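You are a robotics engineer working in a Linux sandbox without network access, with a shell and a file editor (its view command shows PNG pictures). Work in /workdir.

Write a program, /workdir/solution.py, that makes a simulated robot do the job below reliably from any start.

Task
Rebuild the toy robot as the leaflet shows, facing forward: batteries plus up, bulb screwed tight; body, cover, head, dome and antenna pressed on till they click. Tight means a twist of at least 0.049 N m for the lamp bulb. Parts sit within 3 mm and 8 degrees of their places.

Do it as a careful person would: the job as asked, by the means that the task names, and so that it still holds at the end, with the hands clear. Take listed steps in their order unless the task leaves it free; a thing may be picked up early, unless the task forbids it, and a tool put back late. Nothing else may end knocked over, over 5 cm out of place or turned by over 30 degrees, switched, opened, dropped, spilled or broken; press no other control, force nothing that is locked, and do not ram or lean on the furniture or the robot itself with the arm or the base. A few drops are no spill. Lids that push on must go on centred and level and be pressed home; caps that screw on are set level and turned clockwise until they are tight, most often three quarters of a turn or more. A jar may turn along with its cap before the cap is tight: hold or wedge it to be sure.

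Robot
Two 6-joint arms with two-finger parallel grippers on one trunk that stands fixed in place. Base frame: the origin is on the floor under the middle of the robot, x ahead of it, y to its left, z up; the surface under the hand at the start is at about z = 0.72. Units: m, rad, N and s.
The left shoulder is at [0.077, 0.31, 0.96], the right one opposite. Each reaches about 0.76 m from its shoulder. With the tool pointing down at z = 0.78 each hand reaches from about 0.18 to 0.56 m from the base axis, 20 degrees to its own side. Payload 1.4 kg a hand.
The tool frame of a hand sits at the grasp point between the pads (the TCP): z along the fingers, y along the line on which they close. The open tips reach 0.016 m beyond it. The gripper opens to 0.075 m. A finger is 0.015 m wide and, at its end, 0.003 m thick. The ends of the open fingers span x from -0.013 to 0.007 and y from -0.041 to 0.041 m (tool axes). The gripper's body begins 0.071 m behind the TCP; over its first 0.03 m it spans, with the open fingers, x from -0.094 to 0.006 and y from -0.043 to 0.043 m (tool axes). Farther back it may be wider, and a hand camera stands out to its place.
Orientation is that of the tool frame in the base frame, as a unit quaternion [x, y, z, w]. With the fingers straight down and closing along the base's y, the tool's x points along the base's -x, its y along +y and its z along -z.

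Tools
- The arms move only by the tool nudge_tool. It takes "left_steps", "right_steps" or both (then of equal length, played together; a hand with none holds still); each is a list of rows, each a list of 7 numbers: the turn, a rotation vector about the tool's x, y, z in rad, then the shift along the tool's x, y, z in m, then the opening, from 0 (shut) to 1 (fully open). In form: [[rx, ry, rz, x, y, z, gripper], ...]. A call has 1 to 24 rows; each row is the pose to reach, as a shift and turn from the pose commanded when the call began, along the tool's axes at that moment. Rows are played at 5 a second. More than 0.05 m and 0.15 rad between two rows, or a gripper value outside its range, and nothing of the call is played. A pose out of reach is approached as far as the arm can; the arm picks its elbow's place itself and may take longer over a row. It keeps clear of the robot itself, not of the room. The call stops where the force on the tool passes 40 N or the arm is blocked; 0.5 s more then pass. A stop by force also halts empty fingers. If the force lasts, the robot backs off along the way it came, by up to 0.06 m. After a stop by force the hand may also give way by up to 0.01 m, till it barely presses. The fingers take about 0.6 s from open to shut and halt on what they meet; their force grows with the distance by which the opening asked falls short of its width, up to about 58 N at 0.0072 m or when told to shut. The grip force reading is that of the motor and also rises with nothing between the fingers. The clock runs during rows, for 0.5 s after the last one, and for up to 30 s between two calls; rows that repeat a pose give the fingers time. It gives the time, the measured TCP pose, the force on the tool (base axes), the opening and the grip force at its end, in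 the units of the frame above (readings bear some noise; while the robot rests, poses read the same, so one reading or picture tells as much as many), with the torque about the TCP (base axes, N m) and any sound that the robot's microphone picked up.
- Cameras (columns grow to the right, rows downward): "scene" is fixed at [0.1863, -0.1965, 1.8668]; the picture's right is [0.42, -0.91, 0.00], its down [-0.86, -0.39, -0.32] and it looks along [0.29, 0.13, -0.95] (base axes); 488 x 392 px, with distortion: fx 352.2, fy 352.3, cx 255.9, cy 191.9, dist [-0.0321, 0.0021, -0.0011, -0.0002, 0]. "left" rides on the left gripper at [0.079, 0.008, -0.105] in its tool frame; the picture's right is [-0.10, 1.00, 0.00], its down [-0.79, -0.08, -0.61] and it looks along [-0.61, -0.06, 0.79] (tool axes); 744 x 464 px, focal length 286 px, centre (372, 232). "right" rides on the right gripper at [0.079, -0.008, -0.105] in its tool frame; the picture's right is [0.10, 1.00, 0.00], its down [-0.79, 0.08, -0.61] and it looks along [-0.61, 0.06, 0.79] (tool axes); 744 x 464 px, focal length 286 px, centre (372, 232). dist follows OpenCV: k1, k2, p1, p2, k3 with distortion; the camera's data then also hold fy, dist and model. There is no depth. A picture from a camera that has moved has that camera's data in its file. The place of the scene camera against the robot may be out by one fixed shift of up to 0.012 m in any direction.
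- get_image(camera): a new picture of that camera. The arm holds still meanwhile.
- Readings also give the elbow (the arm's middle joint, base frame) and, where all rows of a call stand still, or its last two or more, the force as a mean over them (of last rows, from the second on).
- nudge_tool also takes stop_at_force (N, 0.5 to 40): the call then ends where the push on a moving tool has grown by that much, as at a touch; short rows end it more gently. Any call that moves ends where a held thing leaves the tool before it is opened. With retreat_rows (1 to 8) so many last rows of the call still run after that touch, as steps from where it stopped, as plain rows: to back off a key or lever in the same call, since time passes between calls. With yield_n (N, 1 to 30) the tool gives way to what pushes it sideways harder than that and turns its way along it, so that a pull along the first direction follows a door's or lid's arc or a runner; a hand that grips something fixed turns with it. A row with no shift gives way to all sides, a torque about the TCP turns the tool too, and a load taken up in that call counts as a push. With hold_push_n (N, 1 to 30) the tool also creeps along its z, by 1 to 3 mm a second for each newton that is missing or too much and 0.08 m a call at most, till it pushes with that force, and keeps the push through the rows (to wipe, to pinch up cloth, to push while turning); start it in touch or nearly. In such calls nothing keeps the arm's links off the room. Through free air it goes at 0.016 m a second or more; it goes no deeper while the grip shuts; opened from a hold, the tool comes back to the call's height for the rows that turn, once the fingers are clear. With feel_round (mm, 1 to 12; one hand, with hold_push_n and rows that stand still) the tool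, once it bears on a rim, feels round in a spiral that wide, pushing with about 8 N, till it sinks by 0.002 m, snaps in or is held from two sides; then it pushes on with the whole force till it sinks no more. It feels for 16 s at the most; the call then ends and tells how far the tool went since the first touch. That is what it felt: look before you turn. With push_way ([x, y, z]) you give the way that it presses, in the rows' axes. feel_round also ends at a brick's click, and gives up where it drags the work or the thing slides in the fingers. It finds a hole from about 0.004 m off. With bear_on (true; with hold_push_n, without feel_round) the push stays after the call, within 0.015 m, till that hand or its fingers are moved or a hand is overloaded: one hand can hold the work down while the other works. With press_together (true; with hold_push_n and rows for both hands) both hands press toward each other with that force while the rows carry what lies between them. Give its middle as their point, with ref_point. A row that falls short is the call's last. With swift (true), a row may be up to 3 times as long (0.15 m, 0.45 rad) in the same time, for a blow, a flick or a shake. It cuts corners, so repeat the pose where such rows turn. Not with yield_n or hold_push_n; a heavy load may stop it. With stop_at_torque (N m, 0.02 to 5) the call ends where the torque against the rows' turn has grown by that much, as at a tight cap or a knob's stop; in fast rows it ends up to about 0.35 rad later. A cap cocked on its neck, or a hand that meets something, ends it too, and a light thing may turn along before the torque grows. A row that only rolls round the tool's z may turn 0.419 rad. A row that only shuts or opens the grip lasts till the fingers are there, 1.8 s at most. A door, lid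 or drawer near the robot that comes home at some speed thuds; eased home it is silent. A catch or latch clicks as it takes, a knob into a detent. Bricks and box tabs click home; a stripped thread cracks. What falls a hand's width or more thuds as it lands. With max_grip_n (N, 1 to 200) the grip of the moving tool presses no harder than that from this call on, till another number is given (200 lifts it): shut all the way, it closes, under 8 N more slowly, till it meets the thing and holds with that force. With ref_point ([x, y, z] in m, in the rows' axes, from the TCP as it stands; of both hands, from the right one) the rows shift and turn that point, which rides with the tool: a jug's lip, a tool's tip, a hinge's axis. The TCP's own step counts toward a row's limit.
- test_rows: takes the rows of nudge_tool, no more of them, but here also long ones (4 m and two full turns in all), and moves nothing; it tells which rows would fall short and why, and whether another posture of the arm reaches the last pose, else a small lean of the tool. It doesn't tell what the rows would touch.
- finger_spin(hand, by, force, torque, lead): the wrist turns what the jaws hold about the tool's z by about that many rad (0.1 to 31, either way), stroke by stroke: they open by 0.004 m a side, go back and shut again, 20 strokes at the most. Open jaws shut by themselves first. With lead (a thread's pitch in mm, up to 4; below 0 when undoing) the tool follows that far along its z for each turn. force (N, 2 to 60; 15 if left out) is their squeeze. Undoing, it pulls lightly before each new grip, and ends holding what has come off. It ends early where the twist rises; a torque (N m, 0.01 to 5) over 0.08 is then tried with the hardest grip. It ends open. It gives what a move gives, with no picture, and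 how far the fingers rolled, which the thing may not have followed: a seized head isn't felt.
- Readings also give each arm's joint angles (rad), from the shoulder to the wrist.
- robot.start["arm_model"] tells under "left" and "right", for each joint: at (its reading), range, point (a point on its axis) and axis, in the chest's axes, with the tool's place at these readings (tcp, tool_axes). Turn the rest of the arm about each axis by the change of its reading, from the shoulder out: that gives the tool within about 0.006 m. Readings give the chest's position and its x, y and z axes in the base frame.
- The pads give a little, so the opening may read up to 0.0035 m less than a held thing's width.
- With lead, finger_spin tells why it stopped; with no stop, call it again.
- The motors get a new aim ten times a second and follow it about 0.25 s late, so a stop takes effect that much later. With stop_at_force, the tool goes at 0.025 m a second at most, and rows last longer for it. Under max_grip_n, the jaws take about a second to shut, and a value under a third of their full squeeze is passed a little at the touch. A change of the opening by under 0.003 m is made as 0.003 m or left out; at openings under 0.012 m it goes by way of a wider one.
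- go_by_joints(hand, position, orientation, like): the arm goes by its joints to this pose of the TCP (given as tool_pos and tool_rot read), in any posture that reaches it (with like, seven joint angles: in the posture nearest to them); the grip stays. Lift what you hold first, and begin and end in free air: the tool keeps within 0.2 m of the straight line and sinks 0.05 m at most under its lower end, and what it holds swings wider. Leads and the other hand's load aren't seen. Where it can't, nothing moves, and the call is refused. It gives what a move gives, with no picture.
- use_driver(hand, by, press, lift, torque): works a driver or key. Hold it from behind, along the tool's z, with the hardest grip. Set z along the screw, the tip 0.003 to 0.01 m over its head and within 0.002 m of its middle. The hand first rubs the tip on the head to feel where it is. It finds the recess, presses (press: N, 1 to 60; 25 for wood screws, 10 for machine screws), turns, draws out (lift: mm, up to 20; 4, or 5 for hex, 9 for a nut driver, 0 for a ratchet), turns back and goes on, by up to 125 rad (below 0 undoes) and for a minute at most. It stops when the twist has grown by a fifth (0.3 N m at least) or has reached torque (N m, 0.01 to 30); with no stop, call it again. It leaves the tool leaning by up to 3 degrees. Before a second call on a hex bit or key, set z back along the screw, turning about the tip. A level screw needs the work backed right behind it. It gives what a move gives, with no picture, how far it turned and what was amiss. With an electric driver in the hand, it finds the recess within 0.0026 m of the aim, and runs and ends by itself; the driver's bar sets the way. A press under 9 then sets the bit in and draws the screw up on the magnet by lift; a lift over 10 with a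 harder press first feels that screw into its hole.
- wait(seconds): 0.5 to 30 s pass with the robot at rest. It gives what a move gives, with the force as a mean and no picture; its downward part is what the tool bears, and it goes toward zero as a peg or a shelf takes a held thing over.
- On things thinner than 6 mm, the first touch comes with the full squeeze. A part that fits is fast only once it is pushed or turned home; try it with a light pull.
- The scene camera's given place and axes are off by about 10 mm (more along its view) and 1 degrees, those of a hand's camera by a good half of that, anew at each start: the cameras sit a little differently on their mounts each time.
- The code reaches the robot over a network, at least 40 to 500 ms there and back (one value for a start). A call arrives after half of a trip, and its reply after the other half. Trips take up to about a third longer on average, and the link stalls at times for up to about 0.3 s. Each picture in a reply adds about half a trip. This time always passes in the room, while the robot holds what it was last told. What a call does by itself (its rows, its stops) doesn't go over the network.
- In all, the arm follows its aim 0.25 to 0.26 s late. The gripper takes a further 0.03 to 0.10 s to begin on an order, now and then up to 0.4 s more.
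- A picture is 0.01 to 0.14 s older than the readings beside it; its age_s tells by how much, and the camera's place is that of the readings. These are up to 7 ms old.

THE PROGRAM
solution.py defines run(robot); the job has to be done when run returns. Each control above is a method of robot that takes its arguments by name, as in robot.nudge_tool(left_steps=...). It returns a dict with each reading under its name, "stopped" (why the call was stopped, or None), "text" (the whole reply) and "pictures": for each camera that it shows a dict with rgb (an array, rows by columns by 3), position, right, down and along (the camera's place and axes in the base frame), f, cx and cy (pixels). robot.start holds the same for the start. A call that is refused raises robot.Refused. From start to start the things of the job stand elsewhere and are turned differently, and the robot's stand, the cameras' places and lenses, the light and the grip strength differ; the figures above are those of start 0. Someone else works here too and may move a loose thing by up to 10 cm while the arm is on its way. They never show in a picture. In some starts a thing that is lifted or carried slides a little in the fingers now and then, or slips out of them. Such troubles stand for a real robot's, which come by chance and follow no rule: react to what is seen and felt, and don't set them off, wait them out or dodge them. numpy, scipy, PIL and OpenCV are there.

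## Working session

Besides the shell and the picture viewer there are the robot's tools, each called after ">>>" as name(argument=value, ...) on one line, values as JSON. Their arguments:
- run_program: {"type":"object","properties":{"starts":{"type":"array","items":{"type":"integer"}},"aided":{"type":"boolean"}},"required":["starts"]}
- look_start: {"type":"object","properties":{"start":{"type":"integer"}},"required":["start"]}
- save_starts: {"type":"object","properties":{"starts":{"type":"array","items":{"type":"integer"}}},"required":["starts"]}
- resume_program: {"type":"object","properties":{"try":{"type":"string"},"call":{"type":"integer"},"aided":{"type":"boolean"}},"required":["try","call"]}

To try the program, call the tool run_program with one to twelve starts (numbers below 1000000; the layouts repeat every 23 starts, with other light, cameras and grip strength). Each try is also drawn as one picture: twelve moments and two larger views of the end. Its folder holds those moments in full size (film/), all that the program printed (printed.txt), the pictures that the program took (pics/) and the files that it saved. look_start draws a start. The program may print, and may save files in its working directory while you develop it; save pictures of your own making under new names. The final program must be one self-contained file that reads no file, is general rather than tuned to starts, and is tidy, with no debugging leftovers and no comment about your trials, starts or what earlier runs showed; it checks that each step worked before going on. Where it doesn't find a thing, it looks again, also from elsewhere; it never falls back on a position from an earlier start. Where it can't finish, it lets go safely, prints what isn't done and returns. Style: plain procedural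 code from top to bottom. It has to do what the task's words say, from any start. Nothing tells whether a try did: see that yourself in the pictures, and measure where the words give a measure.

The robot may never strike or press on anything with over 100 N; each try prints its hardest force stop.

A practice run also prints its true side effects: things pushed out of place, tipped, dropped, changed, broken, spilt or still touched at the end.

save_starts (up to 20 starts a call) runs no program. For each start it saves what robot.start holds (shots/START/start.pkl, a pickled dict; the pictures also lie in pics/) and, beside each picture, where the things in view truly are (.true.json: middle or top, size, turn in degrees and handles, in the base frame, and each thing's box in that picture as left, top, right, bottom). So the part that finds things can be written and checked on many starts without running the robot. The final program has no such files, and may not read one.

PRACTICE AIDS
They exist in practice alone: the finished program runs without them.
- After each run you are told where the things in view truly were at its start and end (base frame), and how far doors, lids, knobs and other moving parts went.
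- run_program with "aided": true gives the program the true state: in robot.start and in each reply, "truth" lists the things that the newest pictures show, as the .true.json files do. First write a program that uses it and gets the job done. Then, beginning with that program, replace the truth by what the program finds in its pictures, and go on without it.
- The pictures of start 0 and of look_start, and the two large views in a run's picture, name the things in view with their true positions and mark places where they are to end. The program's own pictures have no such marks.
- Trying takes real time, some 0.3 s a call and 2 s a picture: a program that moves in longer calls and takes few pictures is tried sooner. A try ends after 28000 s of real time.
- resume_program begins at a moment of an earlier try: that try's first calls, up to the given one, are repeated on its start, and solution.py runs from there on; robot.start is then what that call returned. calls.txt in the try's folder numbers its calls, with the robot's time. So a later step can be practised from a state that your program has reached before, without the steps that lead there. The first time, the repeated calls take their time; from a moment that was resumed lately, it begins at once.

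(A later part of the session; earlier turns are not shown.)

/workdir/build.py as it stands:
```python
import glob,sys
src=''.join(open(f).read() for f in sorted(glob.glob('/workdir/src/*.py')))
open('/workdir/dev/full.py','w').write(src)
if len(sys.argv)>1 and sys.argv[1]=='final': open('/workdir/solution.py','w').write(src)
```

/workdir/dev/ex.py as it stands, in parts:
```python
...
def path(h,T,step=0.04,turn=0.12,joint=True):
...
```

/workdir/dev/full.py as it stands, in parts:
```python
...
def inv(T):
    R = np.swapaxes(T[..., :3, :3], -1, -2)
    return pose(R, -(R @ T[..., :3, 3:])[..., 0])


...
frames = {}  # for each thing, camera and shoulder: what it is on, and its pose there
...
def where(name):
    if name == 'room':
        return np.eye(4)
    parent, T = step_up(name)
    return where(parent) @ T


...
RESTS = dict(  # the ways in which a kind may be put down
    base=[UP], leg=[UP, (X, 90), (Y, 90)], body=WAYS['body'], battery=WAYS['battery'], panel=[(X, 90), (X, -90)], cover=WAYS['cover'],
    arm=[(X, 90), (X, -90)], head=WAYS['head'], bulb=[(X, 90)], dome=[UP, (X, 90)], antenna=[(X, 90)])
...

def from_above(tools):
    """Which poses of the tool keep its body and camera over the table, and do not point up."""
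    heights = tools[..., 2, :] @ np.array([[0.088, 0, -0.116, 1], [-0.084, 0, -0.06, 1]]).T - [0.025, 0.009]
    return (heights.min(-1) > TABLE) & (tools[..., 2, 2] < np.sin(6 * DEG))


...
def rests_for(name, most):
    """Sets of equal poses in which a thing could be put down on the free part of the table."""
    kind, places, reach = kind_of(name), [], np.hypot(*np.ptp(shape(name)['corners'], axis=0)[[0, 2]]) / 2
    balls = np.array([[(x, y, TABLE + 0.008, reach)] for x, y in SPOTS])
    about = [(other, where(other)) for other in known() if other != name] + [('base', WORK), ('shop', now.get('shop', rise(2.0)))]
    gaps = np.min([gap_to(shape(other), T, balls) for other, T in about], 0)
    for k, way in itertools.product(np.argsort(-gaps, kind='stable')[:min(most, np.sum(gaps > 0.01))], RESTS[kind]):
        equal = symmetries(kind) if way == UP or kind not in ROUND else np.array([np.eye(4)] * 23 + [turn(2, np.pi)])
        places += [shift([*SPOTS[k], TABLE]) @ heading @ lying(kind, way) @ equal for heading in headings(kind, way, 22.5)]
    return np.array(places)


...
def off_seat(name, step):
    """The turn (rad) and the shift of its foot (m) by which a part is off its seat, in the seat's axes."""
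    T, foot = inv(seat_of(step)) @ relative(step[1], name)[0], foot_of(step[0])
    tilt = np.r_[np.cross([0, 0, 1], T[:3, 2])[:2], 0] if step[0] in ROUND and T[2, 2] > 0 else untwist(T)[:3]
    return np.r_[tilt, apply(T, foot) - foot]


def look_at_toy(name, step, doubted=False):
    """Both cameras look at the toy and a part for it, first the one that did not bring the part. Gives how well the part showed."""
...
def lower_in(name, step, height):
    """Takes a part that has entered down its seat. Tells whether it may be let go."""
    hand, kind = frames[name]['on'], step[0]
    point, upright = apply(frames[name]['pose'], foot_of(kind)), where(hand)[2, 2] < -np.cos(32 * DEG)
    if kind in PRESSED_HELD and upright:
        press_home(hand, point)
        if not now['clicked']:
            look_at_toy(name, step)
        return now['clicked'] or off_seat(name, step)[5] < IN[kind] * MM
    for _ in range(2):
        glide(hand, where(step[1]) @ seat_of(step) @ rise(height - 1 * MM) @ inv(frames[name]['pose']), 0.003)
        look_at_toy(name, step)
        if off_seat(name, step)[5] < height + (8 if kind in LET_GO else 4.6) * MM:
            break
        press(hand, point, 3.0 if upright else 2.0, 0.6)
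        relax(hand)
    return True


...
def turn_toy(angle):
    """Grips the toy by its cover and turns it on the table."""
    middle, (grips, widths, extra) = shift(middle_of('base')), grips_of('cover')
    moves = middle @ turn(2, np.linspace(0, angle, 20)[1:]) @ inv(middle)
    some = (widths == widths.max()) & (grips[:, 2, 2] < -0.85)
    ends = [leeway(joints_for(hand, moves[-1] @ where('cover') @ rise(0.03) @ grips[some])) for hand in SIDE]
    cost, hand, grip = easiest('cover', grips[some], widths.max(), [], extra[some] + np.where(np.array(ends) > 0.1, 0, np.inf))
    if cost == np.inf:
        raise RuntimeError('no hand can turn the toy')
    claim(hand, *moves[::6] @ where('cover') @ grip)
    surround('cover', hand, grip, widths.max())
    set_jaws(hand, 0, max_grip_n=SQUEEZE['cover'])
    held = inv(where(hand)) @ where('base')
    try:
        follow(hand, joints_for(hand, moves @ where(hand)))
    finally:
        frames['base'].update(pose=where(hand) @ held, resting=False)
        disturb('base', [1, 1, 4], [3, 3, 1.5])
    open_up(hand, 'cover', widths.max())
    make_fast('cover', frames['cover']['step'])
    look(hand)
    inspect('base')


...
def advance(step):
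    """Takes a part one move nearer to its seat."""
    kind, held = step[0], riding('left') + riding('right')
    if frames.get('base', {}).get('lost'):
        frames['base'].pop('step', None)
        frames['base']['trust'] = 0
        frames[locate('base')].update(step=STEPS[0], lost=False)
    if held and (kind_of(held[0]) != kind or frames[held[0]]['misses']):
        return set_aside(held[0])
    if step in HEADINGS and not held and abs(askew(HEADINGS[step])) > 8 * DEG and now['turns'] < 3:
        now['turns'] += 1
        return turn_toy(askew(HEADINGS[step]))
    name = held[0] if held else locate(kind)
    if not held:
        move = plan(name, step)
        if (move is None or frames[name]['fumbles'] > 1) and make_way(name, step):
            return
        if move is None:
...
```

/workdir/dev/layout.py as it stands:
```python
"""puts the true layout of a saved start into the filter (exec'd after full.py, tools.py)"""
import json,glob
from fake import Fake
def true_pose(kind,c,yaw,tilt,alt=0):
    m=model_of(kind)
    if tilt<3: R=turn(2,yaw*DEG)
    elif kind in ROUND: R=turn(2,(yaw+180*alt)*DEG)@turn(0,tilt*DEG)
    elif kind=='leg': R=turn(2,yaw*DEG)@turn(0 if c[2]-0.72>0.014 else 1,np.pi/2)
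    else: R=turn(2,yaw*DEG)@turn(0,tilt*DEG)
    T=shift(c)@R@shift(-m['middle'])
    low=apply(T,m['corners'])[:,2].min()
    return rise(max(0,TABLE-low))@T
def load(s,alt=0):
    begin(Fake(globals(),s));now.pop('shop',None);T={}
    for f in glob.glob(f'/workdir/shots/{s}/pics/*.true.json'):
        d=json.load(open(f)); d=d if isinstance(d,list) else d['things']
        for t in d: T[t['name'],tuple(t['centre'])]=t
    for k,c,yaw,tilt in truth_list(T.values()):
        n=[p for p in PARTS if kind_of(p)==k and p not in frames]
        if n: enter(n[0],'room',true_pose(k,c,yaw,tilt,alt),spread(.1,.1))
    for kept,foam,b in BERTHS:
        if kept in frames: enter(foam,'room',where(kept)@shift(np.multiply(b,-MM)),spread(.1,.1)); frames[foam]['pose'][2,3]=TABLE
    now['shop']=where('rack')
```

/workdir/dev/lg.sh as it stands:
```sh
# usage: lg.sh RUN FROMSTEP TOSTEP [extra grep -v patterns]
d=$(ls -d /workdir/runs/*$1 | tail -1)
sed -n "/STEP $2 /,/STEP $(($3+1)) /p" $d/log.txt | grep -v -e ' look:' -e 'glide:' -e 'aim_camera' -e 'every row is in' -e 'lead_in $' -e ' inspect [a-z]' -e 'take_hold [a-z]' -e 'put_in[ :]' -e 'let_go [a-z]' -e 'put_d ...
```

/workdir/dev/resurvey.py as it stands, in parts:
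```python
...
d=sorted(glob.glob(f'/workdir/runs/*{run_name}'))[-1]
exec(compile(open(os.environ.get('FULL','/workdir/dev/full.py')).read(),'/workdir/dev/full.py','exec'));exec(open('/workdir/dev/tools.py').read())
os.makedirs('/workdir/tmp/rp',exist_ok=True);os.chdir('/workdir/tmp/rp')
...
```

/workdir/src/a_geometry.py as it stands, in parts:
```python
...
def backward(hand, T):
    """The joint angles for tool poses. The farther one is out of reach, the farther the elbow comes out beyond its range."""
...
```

```bash
cd /workdir; cat > tmp/e1.py <<'E'
import sys;sys.path.insert(0,'/workdir/dev');from ed import *
sub('i','''    """Grips the toy by its cover and turns it on the table."""''','''    """Grips the toy by its cover and turns it on the table, a little farther for the give in wrist and pads."""''')
sub('i',"np.linspace(0, angle, 20)[1:]) @ inv(middle)","np.linspace(0, angle + 3 * DEG * np.sign(angle), 20)[1:]) @ inv(middle)")
sub('j',"> 8 * DEG and now['turns'] < 3","> 5 * DEG and now['turns'] < 3")
E
python tmp/e1.py; for s in 46 40 67 59 81 60 48 49 52; do echo "--- $s"; grep -h -e Trouble -e heard runs/024_start$s/log.txt | grep -v -e snap | cut -c1-160; done; W=170 bash dev/lg.sh 024_start67 13 13 'bring' 'dip' | cut -c1-140 | head -70
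```

```text
--- 46
[97 151s]  TEXT nudge_tool heard: thud / stopped in row 20 (left hand): the held thing left the tool; the commanded pose is now the measured one
[98 157s] PRINT Trouble: the left arm was stopped (stopped in row 20 (left hand): the held thing left the tool; the commanded pose is now the measured one).
[475 892s] PRINT Trouble: the battery sits another way in the jaws.
--- 40
[133 201s] PRINT Trouble: the fingers did not get round the leg.
--- 67
[206 433s] PRINT Trouble: the fingers did not get round the body.
--- 59
--- 81
--- 60
--- 48
--- 49
--- 52
[947] ======== STEP 13 ('antenna', 'dome', (0, 0, 31), 0)
[947] locate 
[948] TEXT test_rows right hand would fall short: row 13 (row 13: joint 6 at its end (1 is at the shoulder); short by 0.017 m and 3.473 rad;
[959] inspect: antenna True doubt 2.2 rivals 0 est [655, -276, 726] y6 t91 true [668, -275, 726] y94 t90
[959] locate: antenna
[959] plan: None
[959] make_way 
[959] way_out: antenna -> rack right w22 way [-0.64  0.77 -0.  ] travel 35 cost 0.1
[959] shove rack est [541, -232, 762] y-89 t0 true [555, -230, 762] y-90 t0
[980] push_along: [0.1 0.7 -0.2 -4.2 3.8 -4.1] F[-0.6, -0.1, -0.7]
[986] inspect: rack True doubt 1.9 rivals 0 est [520, -208, 762] y-89 t0 true [534, -206, 762] y-90 t0
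[986] shove: est [520, -208, 762] y-89 t0 true [534, -206, 762] y-90 t0
[986] make_way: True
[986] locate 
[997] inspect: antenna True doubt 2.1 rivals 0 est [655, -276, 726] y6 t91 true [668, -275, 726] y94 t90
[997] locate: antenna
[997] plan: antenna cost 12.2 right w48 lean 31>0 last False to [ 0.33 -0.19  0.73] pad [ 3. 12. 24.]
[1006] take_hold: width 46.7/48.0 force 22.7 off [0.0 -0.3 -0.0 1.2 -0.0 2.5]
[1008] check_hold antenna 0.61 moved [-0.3 -0.6 1.0 -0.8 -0.3 -0.0] w46.7 est [658, -275, 757] y8 t92 true [671, -275, 758] y178 t90
[1008] plan: antenna cost 7.2 right w47 lean 31>1 last False to [0.32 0.11 0.73] pad [ 3. 15. 24.]
[1012] check_hold antenna 0.75 moved [-0.1 -0.5 0.0 -0.4 -0.1 0.7] w46.7 est [328, 128, 746] y157 t91 true [346, 130, 747] y160 t86
[1016] let_go: est [329, 127, 726] y157 t91 true [346, 130, 747] y160 t86
[1017] locate 
[1023] inspect: antenna True doubt 1.6 rivals 0 est [329, 126, 726] y157 t93 true [346, 129, 726] y155 t90
[1023] locate: antenna
[1023] plan: antenna cost 4.5 left w12 lean 40>52 last True to [ 0.32 -0.04  0.96] pad [  0. -11.  18.]
[1025] TEXT test_rows left hand would fall short: row 18, 19, 20 (row 18: joint 6 at its end (1 is at the shoulder); short by 0.008 m and 2.
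[1031] take_hold: width 10.6/11.6 force 23.6 off [-0.0 -0.0 -0.0 -1.2 -0.0 0.2]
[1033] check_hold antenna 0.81 moved [0.1 1.4 0.2 -1.7 -0.1 2.2] w10.6 est [329, 124, 754] y-24 t90 true [347, 129, 754] y156 t90
[1033] plan: antenna cost 2.5 left w11 lean 39>50 last True to [ 0.32 -0.04  0.96] pad [  0. -11.  22.]
[1037] check_hold antenna 0.69 moved [-0.1 -0.2 -0.2 -0.6 -0.0 0.7] w10.6 est [323, -38, 1001] y-93 t1 true [338, -35, 1003] y157 t1
[1042] off [-0.4 -0.0 0.0 -0.8 0.7 17.7] s0.65 doubt 0.63
[1047] off [-0.0 0.4 0.0 -0.3 0.2 11.6] s0.73 doubt 0.49
[1054] off [-0.7 1.1 0.0 0.0 0.1 6.6] s0.69 doubt 0.45
[1055] press: 2.0 at [319.5 -39.6 963. ] lean 49.1 F[0.8, 0.2, 1.8]
[1058] off [-1.7 1.3 0.0 -0.5 -0.8 2.3] s0.70 doubt 0.44
[1058] lead_in: True
[1058] lower_in 
[1061] off [0.4 0.0 0.0 -0.4 0.2 2.5] s0.72 doubt 0.43
[1061] lower_in: True
[1064] let_go: est [321, -39, 988] y-93 t0 true [337, -36, 988] y160 t0
[1064] finish 
[1066] off [-0.5 0.7 0.0 -0.6 -0.1 1.1] s0.79 doubt 0.44
[1066] press_by_grip 
[1078] press: 6 at [320.9 -39.8 961.5] lean 14.9 F[0.4, 0.6, 9.0]
[1079] press: 11 at [321.1 -40.2 960.5] lean 14.7 F[-2.0, -1.3, 13.0]
[1080] TEXT nudge_tool heard: snap
[1080] press: 15 at [320.8 -40.4 959.1] lean 14.5 F[-2.7, -0.9, 17.3]
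[1084] finish: False
[1084] finish 
[1086] off [-0.2 -0.5 0.0 -0.4 0.4 -0.3] s0.78 doubt 1.64
[1086] finish: True
[1086] stand_clear 
[1090] PRINT The toy robot is built.
```

```bash
cd /workdir; W=170 bash dev/lg.sh 024_start46 5 5 'bring' 'dip' | cut -c1-150 | head -60; awk '/^\[1[1-3][0-9] /' runs/024_start40/log.txt | grep -v -e 'in reach' | cut -c1-150 | head -44
```

```text
[415] ======== STEP 5 ('battery', 'body', (-18, 5.3, 32.5), 0)
[415] locate 
[418] inspect: battery 1 True doubt 2.5 rivals 0 est [600, 349, 727] y142 t91 true [590, 352, 727] y-37 t90
[418] locate: battery 1
[418] plan: battery 1 cost 8.0 left w14 lean 22>23 last False to [0.31 0.15 0.73] pad [-0. 12. 24.]
[425] take_hold: width 13.1/14.2 force 21.4 off [0.0 -0.1 -0.0 -0.9 0.0 0.5]
[427] check_hold battery 1 0.85 moved [0.0 -0.3 -0.3 -1.0 -0.1 0.5] w13.1 est [601, 349, 757] y142 t90 true [591, 351, 758] y-37 t90
[427] plan: battery 1 cost 6.0 left w13 lean 22>22 last False to [0.31 0.15 0.73] pad [ 0. 12. 22.]
[431] check_hold battery 1 0.87 moved [0.1 -0.1 0.1 -0.1 -0.0 0.1] w13.1 est [329, 130, 749] y45 t90 true [324, 131, 749] y-134 t90
[435] let_go: est [328, 131, 727] y45 t90 true [324, 131, 749] y-134 t90
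[436] locate 
[439] inspect: battery 1 True doubt 2.4 rivals 0 est [328, 132, 727] y45 t90 true [323, 132, 727] y-134 t90
[439] locate: battery 1
[439] plan: battery 1 cost 3.0 right w14 lean 38>52 last True to [ 0.34 -0.03  0.85] pad [-0. 12. 42.]
[449] take_hold: width 13.7/14.2 force 23.2 off [-0.0 0.5 0.1 -0.9 0.0 -0.7]
[451] check_hold battery 1 0.67 moved [-0.1 0.7 0.6 0.0 0.0 0.8] w13.7 est [325, 131, 752] y44 t91 true [320, 129, 751] y-134 t90
[451] plan: battery 1 cost 1.2 right w14 lean 37>54 last True to [ 0.34 -0.03  0.85] pad [-0. 13. 41.]
[455] check_hold battery 1 0.58 moved [-0.0 0.7 -0.0 0.3 0.1 -0.2] w13.7 est [333, -28, 905] y-135 t1 true [332, -28, 904] y-81 t1
[460] off [0.2 0.5 0.0 0.8 -2.6 47.7] s0.74 doubt 0.60
[465] off [0.2 0.6 0.0 -1.1 -0.5 41.4] s0.69 doubt 0.51
[472] off [0.6 -0.9 0.0 0.7 -0.6 32.1] s0.55 doubt 0.56
[472] lead_in: True
[472] lower_in 
[475] try_poses battery 1 27 moved [-3.4 -6.3 -0.1 -0.2 0.2 -0.6]
[475] try_poses battery 1 990 moved [-76.8 -133.9 -1.5 9.5 -5.5 33.8]
[475] PRINT Trouble: the battery sits another way in the jaws.
[475] recover 
[478] plan: None
[478] plan: None
[478] put_back battery 1
[489] let_go: est [350, 108, 736] y-103 t112 true [334, -29, 871] y-82 t1
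[490] adopt: battery 1 q0.77 rivals 0 est [326, 133, 727] y46 t91 true [320, 133, 727] y-134 t90
[490] put_back: est [326, 133, 727] y46 t91 true [320, 133, 727] y-134 t90
[490] locate 
[496] inspect: battery 1 True doubt 2.3 rivals 0 est [326, 133, 727] y45 t91 true [320, 133, 727] y-134 t90
[496] locate: battery 1
[496] plan: battery 1 cost 3.4 right w14 lean 39>53 last True to [ 0.34 -0.03  0.85] pad [-0. 12. 42.]
[507] take_hold: width 13.7/14.2 force 22.5 off [-0.0 -0.0 0.0 1.3 0.0 0.5]
[509] check_hold battery 1 0.69 moved [-0.2 1.1 0.8 0.9 0.1 1.5] w13.7 est [322, 132, 753] y44 t92 true [317, 131, 752] y-135 t90
[509] plan: battery 1 cost 1.2 right w14 lean 39>54 last True to [ 0.34 -0.03  0.85] pad [-0. 13. 44.]
[513] check_hold battery 1 0.64 moved [-0.1 -0.3 -0.3 0.1 0.2 -0.4] w13.7 est [332, -27, 903] y-134 t0 true [330, -26, 902] y-94 t1
[517] off [0.2 0.3 0.0 -0.0 -5.0 46.0] s0.77 doubt 0.45
[522] off [0.2 0.9 0.0 -2.8 -0.5 42.3] s0.78 doubt 0.38
[528] off [0.5 -0.8 0.0 0.3 -0.1 31.3] s0.78 doubt 0.36
[528] lead_in: True
[528] lower_in 
[531] off [0.2 -0.2 0.0 0.3 -0.8 14.2] s0.70 doubt 0.40
[531] lower_in: True
[534] let_go: est [335, -28, 872] y-135 t0 true [334, -29, 870] y-95 t1
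[534] finish 
[536] off [-0.6 0.2 0.0 0.0 0.1 0.7] s0.68 doubt 0.57
[536] finish: True
[536] ======== STEP 6 ('panel', 'body', (0, -20.6, 22.5), 0)
[112 168s]   bring 4 [-0.2 0.3 -0.0 -0.1 0.3 -3.2] > [-0.2 0.0 -1.0 -0.2 1.3 -0.5]
[113 170s]   dip: 8.7 z 807.5 F[-0.7, 2.4, -1.3]
[115 170s]   look: r base=0.82 leg 1=0.69 | l base=0.85 leg 1=0.81
[115 170s]   look_at_toy: off [-1.2 0.7 1.0 -0.0 -0.6 57.5] s0.81 doubt 0.42
[115 170s]  lead_in: True
[115 170s]  lower_in 
[116 176s]   glide: [-0.2 0.2 0.0 -0.4 -0.0 -1.9] F[-0.9, 1.3, 0.6]
[118 176s]   look: r base=0.77 | l base=0.81 leg 1=0.81
[118 176s]   look_at_toy: off [-0.1 0.4 -0.2 -0.7 -0.0 0.9] s0.81 doubt 0.48
[118 176s]  lower_in: True
[118 176s]  let_go leg 1
[121 182s]   glide: [0.1 0.0 0.1 -0.5 0.2 0.1] F[1.0, -1.7, -0.2]
[121 182s]  let_go: est [305, -54, 776] y-136 t0 true [313, -57, 776] y44 t1
[121 182s] put_in: est [304, -54, 775] y-136 t0 true [313, -57, 776] y44 t1
[121 182s] finish 
[123 182s]  look: r base=0.80 leg 1=0.76 | l base=0.83 leg 1=0.89
[123 182s]  look_at_toy: off [-0.4 0.4 -0.0 -0.1 -0.3 0.5] s0.89 doubt 0.41
[123 182s] finish: True
[123 182s] ======== STEP 2 ('leg', 'base', (-20, 0, 30), 0)
[123 182s] locate 
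[123 182s]  inspect leg 2
[125 188s]   aim_camera: left dist 0.157 tilt 40
[126 188s]   look: l leg 2=0.88
[126 188s]  inspect: leg 2 True doubt 3.0 rivals 0 est [691, 162, 733] y150 t90 true [698, 159, 733] y-170 t90
[126 188s] locate: leg 2
[126 188s] plan: leg 2 cost 2.0 left w30 lean 37>53 last True to [ 0.33 -0.03  0.76] pad [ 7.  0. 43.]
[126 188s] take_hold leg 2
[129 193s]  look: l leg 2=0.84 body=0.92
[130 195s]   glide: [0.2 0.3 0.0 -1.2 1.0 -1.8] F[-1.3, 0.8, -0.4]
[130 195s]  bring 1 [0.2 -0.2 -0.1 6.9 0.8 -6.1] > [0.2 0.3 0.0 -1.2 1.0 -1.8]
[131 198s]  glide: [0.1 0.8 0.1 -2.8 2.0 -7.1] F[2.9, -0.5, 0.0]
[132 201s]  glide: [0.2 0.5 -0.0 -2.4 0.5 -2.8] F[-7.2, 1.4, 0.4]
[133 201s]  look: l leg 2=0.85 body=0.91
[133 201s] PRINT Trouble: the fingers did not get round the leg.
[133 201s] recover 
[136 209s] locate 
[136 209s]  inspect leg 2
[139 215s]   aim_camera: left dist 0.159 tilt 49
```

```bash
cd /workdir; export OMP_NUM_THREADS=1 OPENBLAS_NUM_THREADS=1; cat > tmp/e1.py <<'E'
import sys;sys.path.insert(0,'/workdir/dev');from ed import *
sub('i','''from_above''','''from_above''') if 0 else 0
sub('i',''' @ inv(frames[name]['pose']), 0.003)
        look_at_toy(name, step)
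        if off_seat(name, step)[5] < height +''',''' @ inv(frames[name]['pose']), 0.003)
        if off_seat(name, step)[5] < height +''')
sub('h','''    """Sets of equal poses in which a thing could be put down on the free part of the table."""''',
'''    """Sets of equal poses in which a thing could be put down on the free part of the table. A panel on its face is tipped over backward."""''')
sub('h','''    for k, way in itertools.product(np.argsort(-gaps, kind='stable')[:min(most, np.sum(gaps > 0.01))], RESTS[kind]):''',
'''    ways = [(X, -12)] if kind == 'panel' and where(name)[2, 1] > 0.7 else RESTS[kind]
    for k, way in itertools.product(np.argsort(-gaps, kind='stable')[:min(most, np.sum(gaps > 0.01))], ways):''')
E
python tmp/e1.py; python build.py; (ONLY=panel ERR=1 SEED=2 DROP=8 python dev/t_plan.py 0 3 | cut -c1-200 > tmp/o1.txt) & (ONLY=panel ERR=1 SEED=3 DROP=8 python dev/t_plan.py 20 7 | cut -c1-200 >tmp/o2.txt); wait; cat tmp/o1.txt tmp/o2.txt
```

```text
0 panel (0, 90) 0.399 -0.293 125 z0.720 | PUSH panel [ 0.6 -0.8] c0.0 PUSH panel [-0.8  0.7] c0.0 PUSH panel [ 0.7 -0.7] c0.0 PUSH panel [ 0.9 -0.4] c0.0 PUSH panel [-0.3 -1. ] c0.0 PUSH panel [ 1.  -
0 panel (0, 90) 0.566 0.148 139 z0.736 | PUSH tray [0. 1.] c0.0 NONE
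0 panel (0, 90) 0.327 -0.297 217 z0.720 | 9.2 r50:45>57 r4:12>0
0 panel (0, -90) 0.475 -0.077 337 z0.720 | 13.9 r50:0>0 r50:45>45
0 panel (0, -90) 0.460 -0.000 182 z0.720 | 13.9 r50:0>0 r50:45>45
0 panel (0, -90) 0.284 -0.219 334 z0.720 | 13.9 r50:0>0 r50:45>45
0 panel (0, -90) 0.399 -0.171 188 z0.720 | 6.5 r50:45>45
0 panel (0, 90) 0.319 -0.277 159 z0.720 | 9.5 l50:45>57 l4:12>0
0 [-10.  -5.] [ 3. -1.] cpu52 
3 panel (0, 90) 0.397 -0.116 290 z0.720 | PARK dome 9.2 r50:45>57 r4:12>0
3 panel (0, -90) 0.561 -0.040 257 z0.720 | 15.2 l50:38>38 r50:45>45
3 panel (0, -90) 0.350 -0.316 141 z0.720 | 6.6 r50:45>45
3 panel (0, 90) 0.587 0.063 266 z0.736 | 8.4 l50:52>50 l4:12>0
3 panel (0, 90) 0.572 0.081 318 z0.736 | 8.4 l50:52>50 l4:12>0
3 panel (0, -90) 0.335 -0.375 299 z0.720 | 14.0 r50:0>0 r50:45>45
3 panel (0, 90) 0.275 0.117 262 z0.720 | PUSH panel [ 1.  -0.1] c0.0 PUSH panel [ 1.  -0.1] c0.0 PUSH panel [ 0.1 -1. ] c0.0 PUSH panel [0.9 0.5] c0.0 PUSH panel [ 0.6 -0.8] c0.0 9.2 r50:45>57 r4:12>0
3 panel (0, -90) 0.274 0.187 344 z0.720 | 14.0 l50:0>0 r50:45>45
3 [-9.  3.] [2. 2.] cpu49 
20 panel (0, 90) 0.367 -0.419 350 z0.720 | PUSH panel [0.2 1. ] c0.0 9.4 r50:45>57 r4:12>0
20 panel (0, -90) 0.520 0.177 37 z0.736 | 14.0 l50:0>0 r50:45>45
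20 panel (0, 90) 0.550 -0.152 173 z0.720 | PUSH panel [-1.   0.1] c0.1 9.4 l50:45>57 l4:12>0
20 panel (0, 90) 0.329 0.088 271 z0.720 | PUSH panel [ 0. -1.] c0.0 PUSH panel [1.  0.2] c0.0 PUSH panel [0.9 0.4] c0.0 PUSH panel [0.9 0.5] c0.0 9.2 r50:45>57 r4:12>0
20 panel (0, -90) 0.525 -0.152 7 z0.720 | 14.0 r50:0>0 r50:45>45
20 panel (0, -90) 0.396 0.198 141 z0.720 | 6.6 r50:45>45
20 panel (0, 90) 0.385 -0.183 173 z0.720 | PUSH panel [ 1.  -0.1] c0.0 9.2 l50:45>57 l4:12>0
20 panel (0, -90) 0.548 0.086 293 z0.736 | 14.6 l50:23>23 r50:45>45
20 [-18.  -6.] [-1. -1.] cpu48 -
7 panel (0, 90) 0.404 0.032 120 z0.720 | PUSH panel [ 0.5 -0.9] c0.0 PUSH panel [ 0.7 -0.7] c0.0 PUSH panel [ 0.8 -0.6] c0.0 PUSH panel [ 0.8 -0.6] c0.0 PUSH panel [-0.9  0.4] c0.0 9.2 l50:45>57 l4:12
7 panel (0, 90) 0.393 0.100 178 z0.720 | 9.2 l50:45>57 l4:12>0
7 panel (0, 90) 0.491 -0.002 283 z0.720 | PUSH panel [ 0.2 -1. ] c0.0 PUSH panel [ 0.5 -0.9] c0.1 PUSH panel [ 0.4 -0.9] c0.1 PUSH panel [-0.4  0.9] c0.0 9.2 l50:45>57 l4:12>0
7 panel (0, 90) 0.538 -0.125 157 z0.720 | PUSH panel [ 0.9 -0.4] c0.0 PUSH panel [ 1.  -0.2] c0.0 PUSH panel [1. 0.] c0.0 PUSH panel [-1.  -0.2] c0.1 9.2 l50:45>57 l4:12>0
7 panel (0, -90) 0.319 -0.412 307 z0.720 | 13.8 r50:0>0 r50:45>45
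7 panel (0, -90) 0.348 -0.239 71 z0.720 | 13.8 r50:0>0 r50:45>45
7 panel (0, 90) 0.430 0.138 75 z0.720 | PUSH panel [0.3 1. ] c0.0 PUSH panel [ 0. -1.] c0.0 PUSH panel [ 0.3 -1. ] c0.0 PUSH panel [0. 1.] c0.0 PUSH panel [ 0. -1.] c0.0 PUSH panel [ 0.3 -1. ] c0.0 PU
7 panel (0, 90) 0.407 -0.253 80 z0.720 | PUSH panel [ 1.  -0.2] c0.0 PUSH panel [ 0. -1.] c0.0 PUSH panel [ 0.3 -1. ] c0.0 PUSH panel [ 0.4 -0.9] c0.0 PUSH panel [ 0.6 -0.8] c0.0 PUSH panel [-0.8  0.7
7 [14. -6.] [ 2. -0.] cpu141 
```

```bash
cd /workdir; ls; ls src dev; wc -l src/*
```

```text
__pycache__
build.py
dev
pics
runs
shots
solution.py
src
start0
tmp
dev:
__pycache__
calib.py
calls.py
clicks.py
closeups.py
dips.py
ed.py
ex.py
fake.py
fit_trunk.py
frozen
full.py
harness.py
kin.py
layout.py
lg.sh
meas.py
mk.sh
mont.py
pl.py
plan_view.py
pm.py
probe_trunk.py
rec.py
rect.py
rep.sh
replay.py
resurvey.py
run_survey.py
see.py
shape.py
shots.py
specs.py
src_019
src_022
src_023
src_024
st.py
t_joint.py
t_map.py
t_plan.py
t_self.py
t_survey.py
t_table.py
t_touch.py
tools.py
tr.py
tune.py
x_ant.py
x_bulb.py

src:
a_geometry.py
b_shapes.py
c_vision.py
d_world.py
e_room.py
f_motion.py
g_sight.py
h_plan.py
i_skills.py
j_run.py
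   175 src/a_geometry.py
   188 src/b_shapes.py
   202 src/c_vision.py
   189 src/d_world.py
   149 src/e_room.py
   205 src/f_motion.py
   446 src/g_sight.py
   270 src/h_plan.py
   467 src/i_skills.py
   221 src/j_run.py
  2512 total
```

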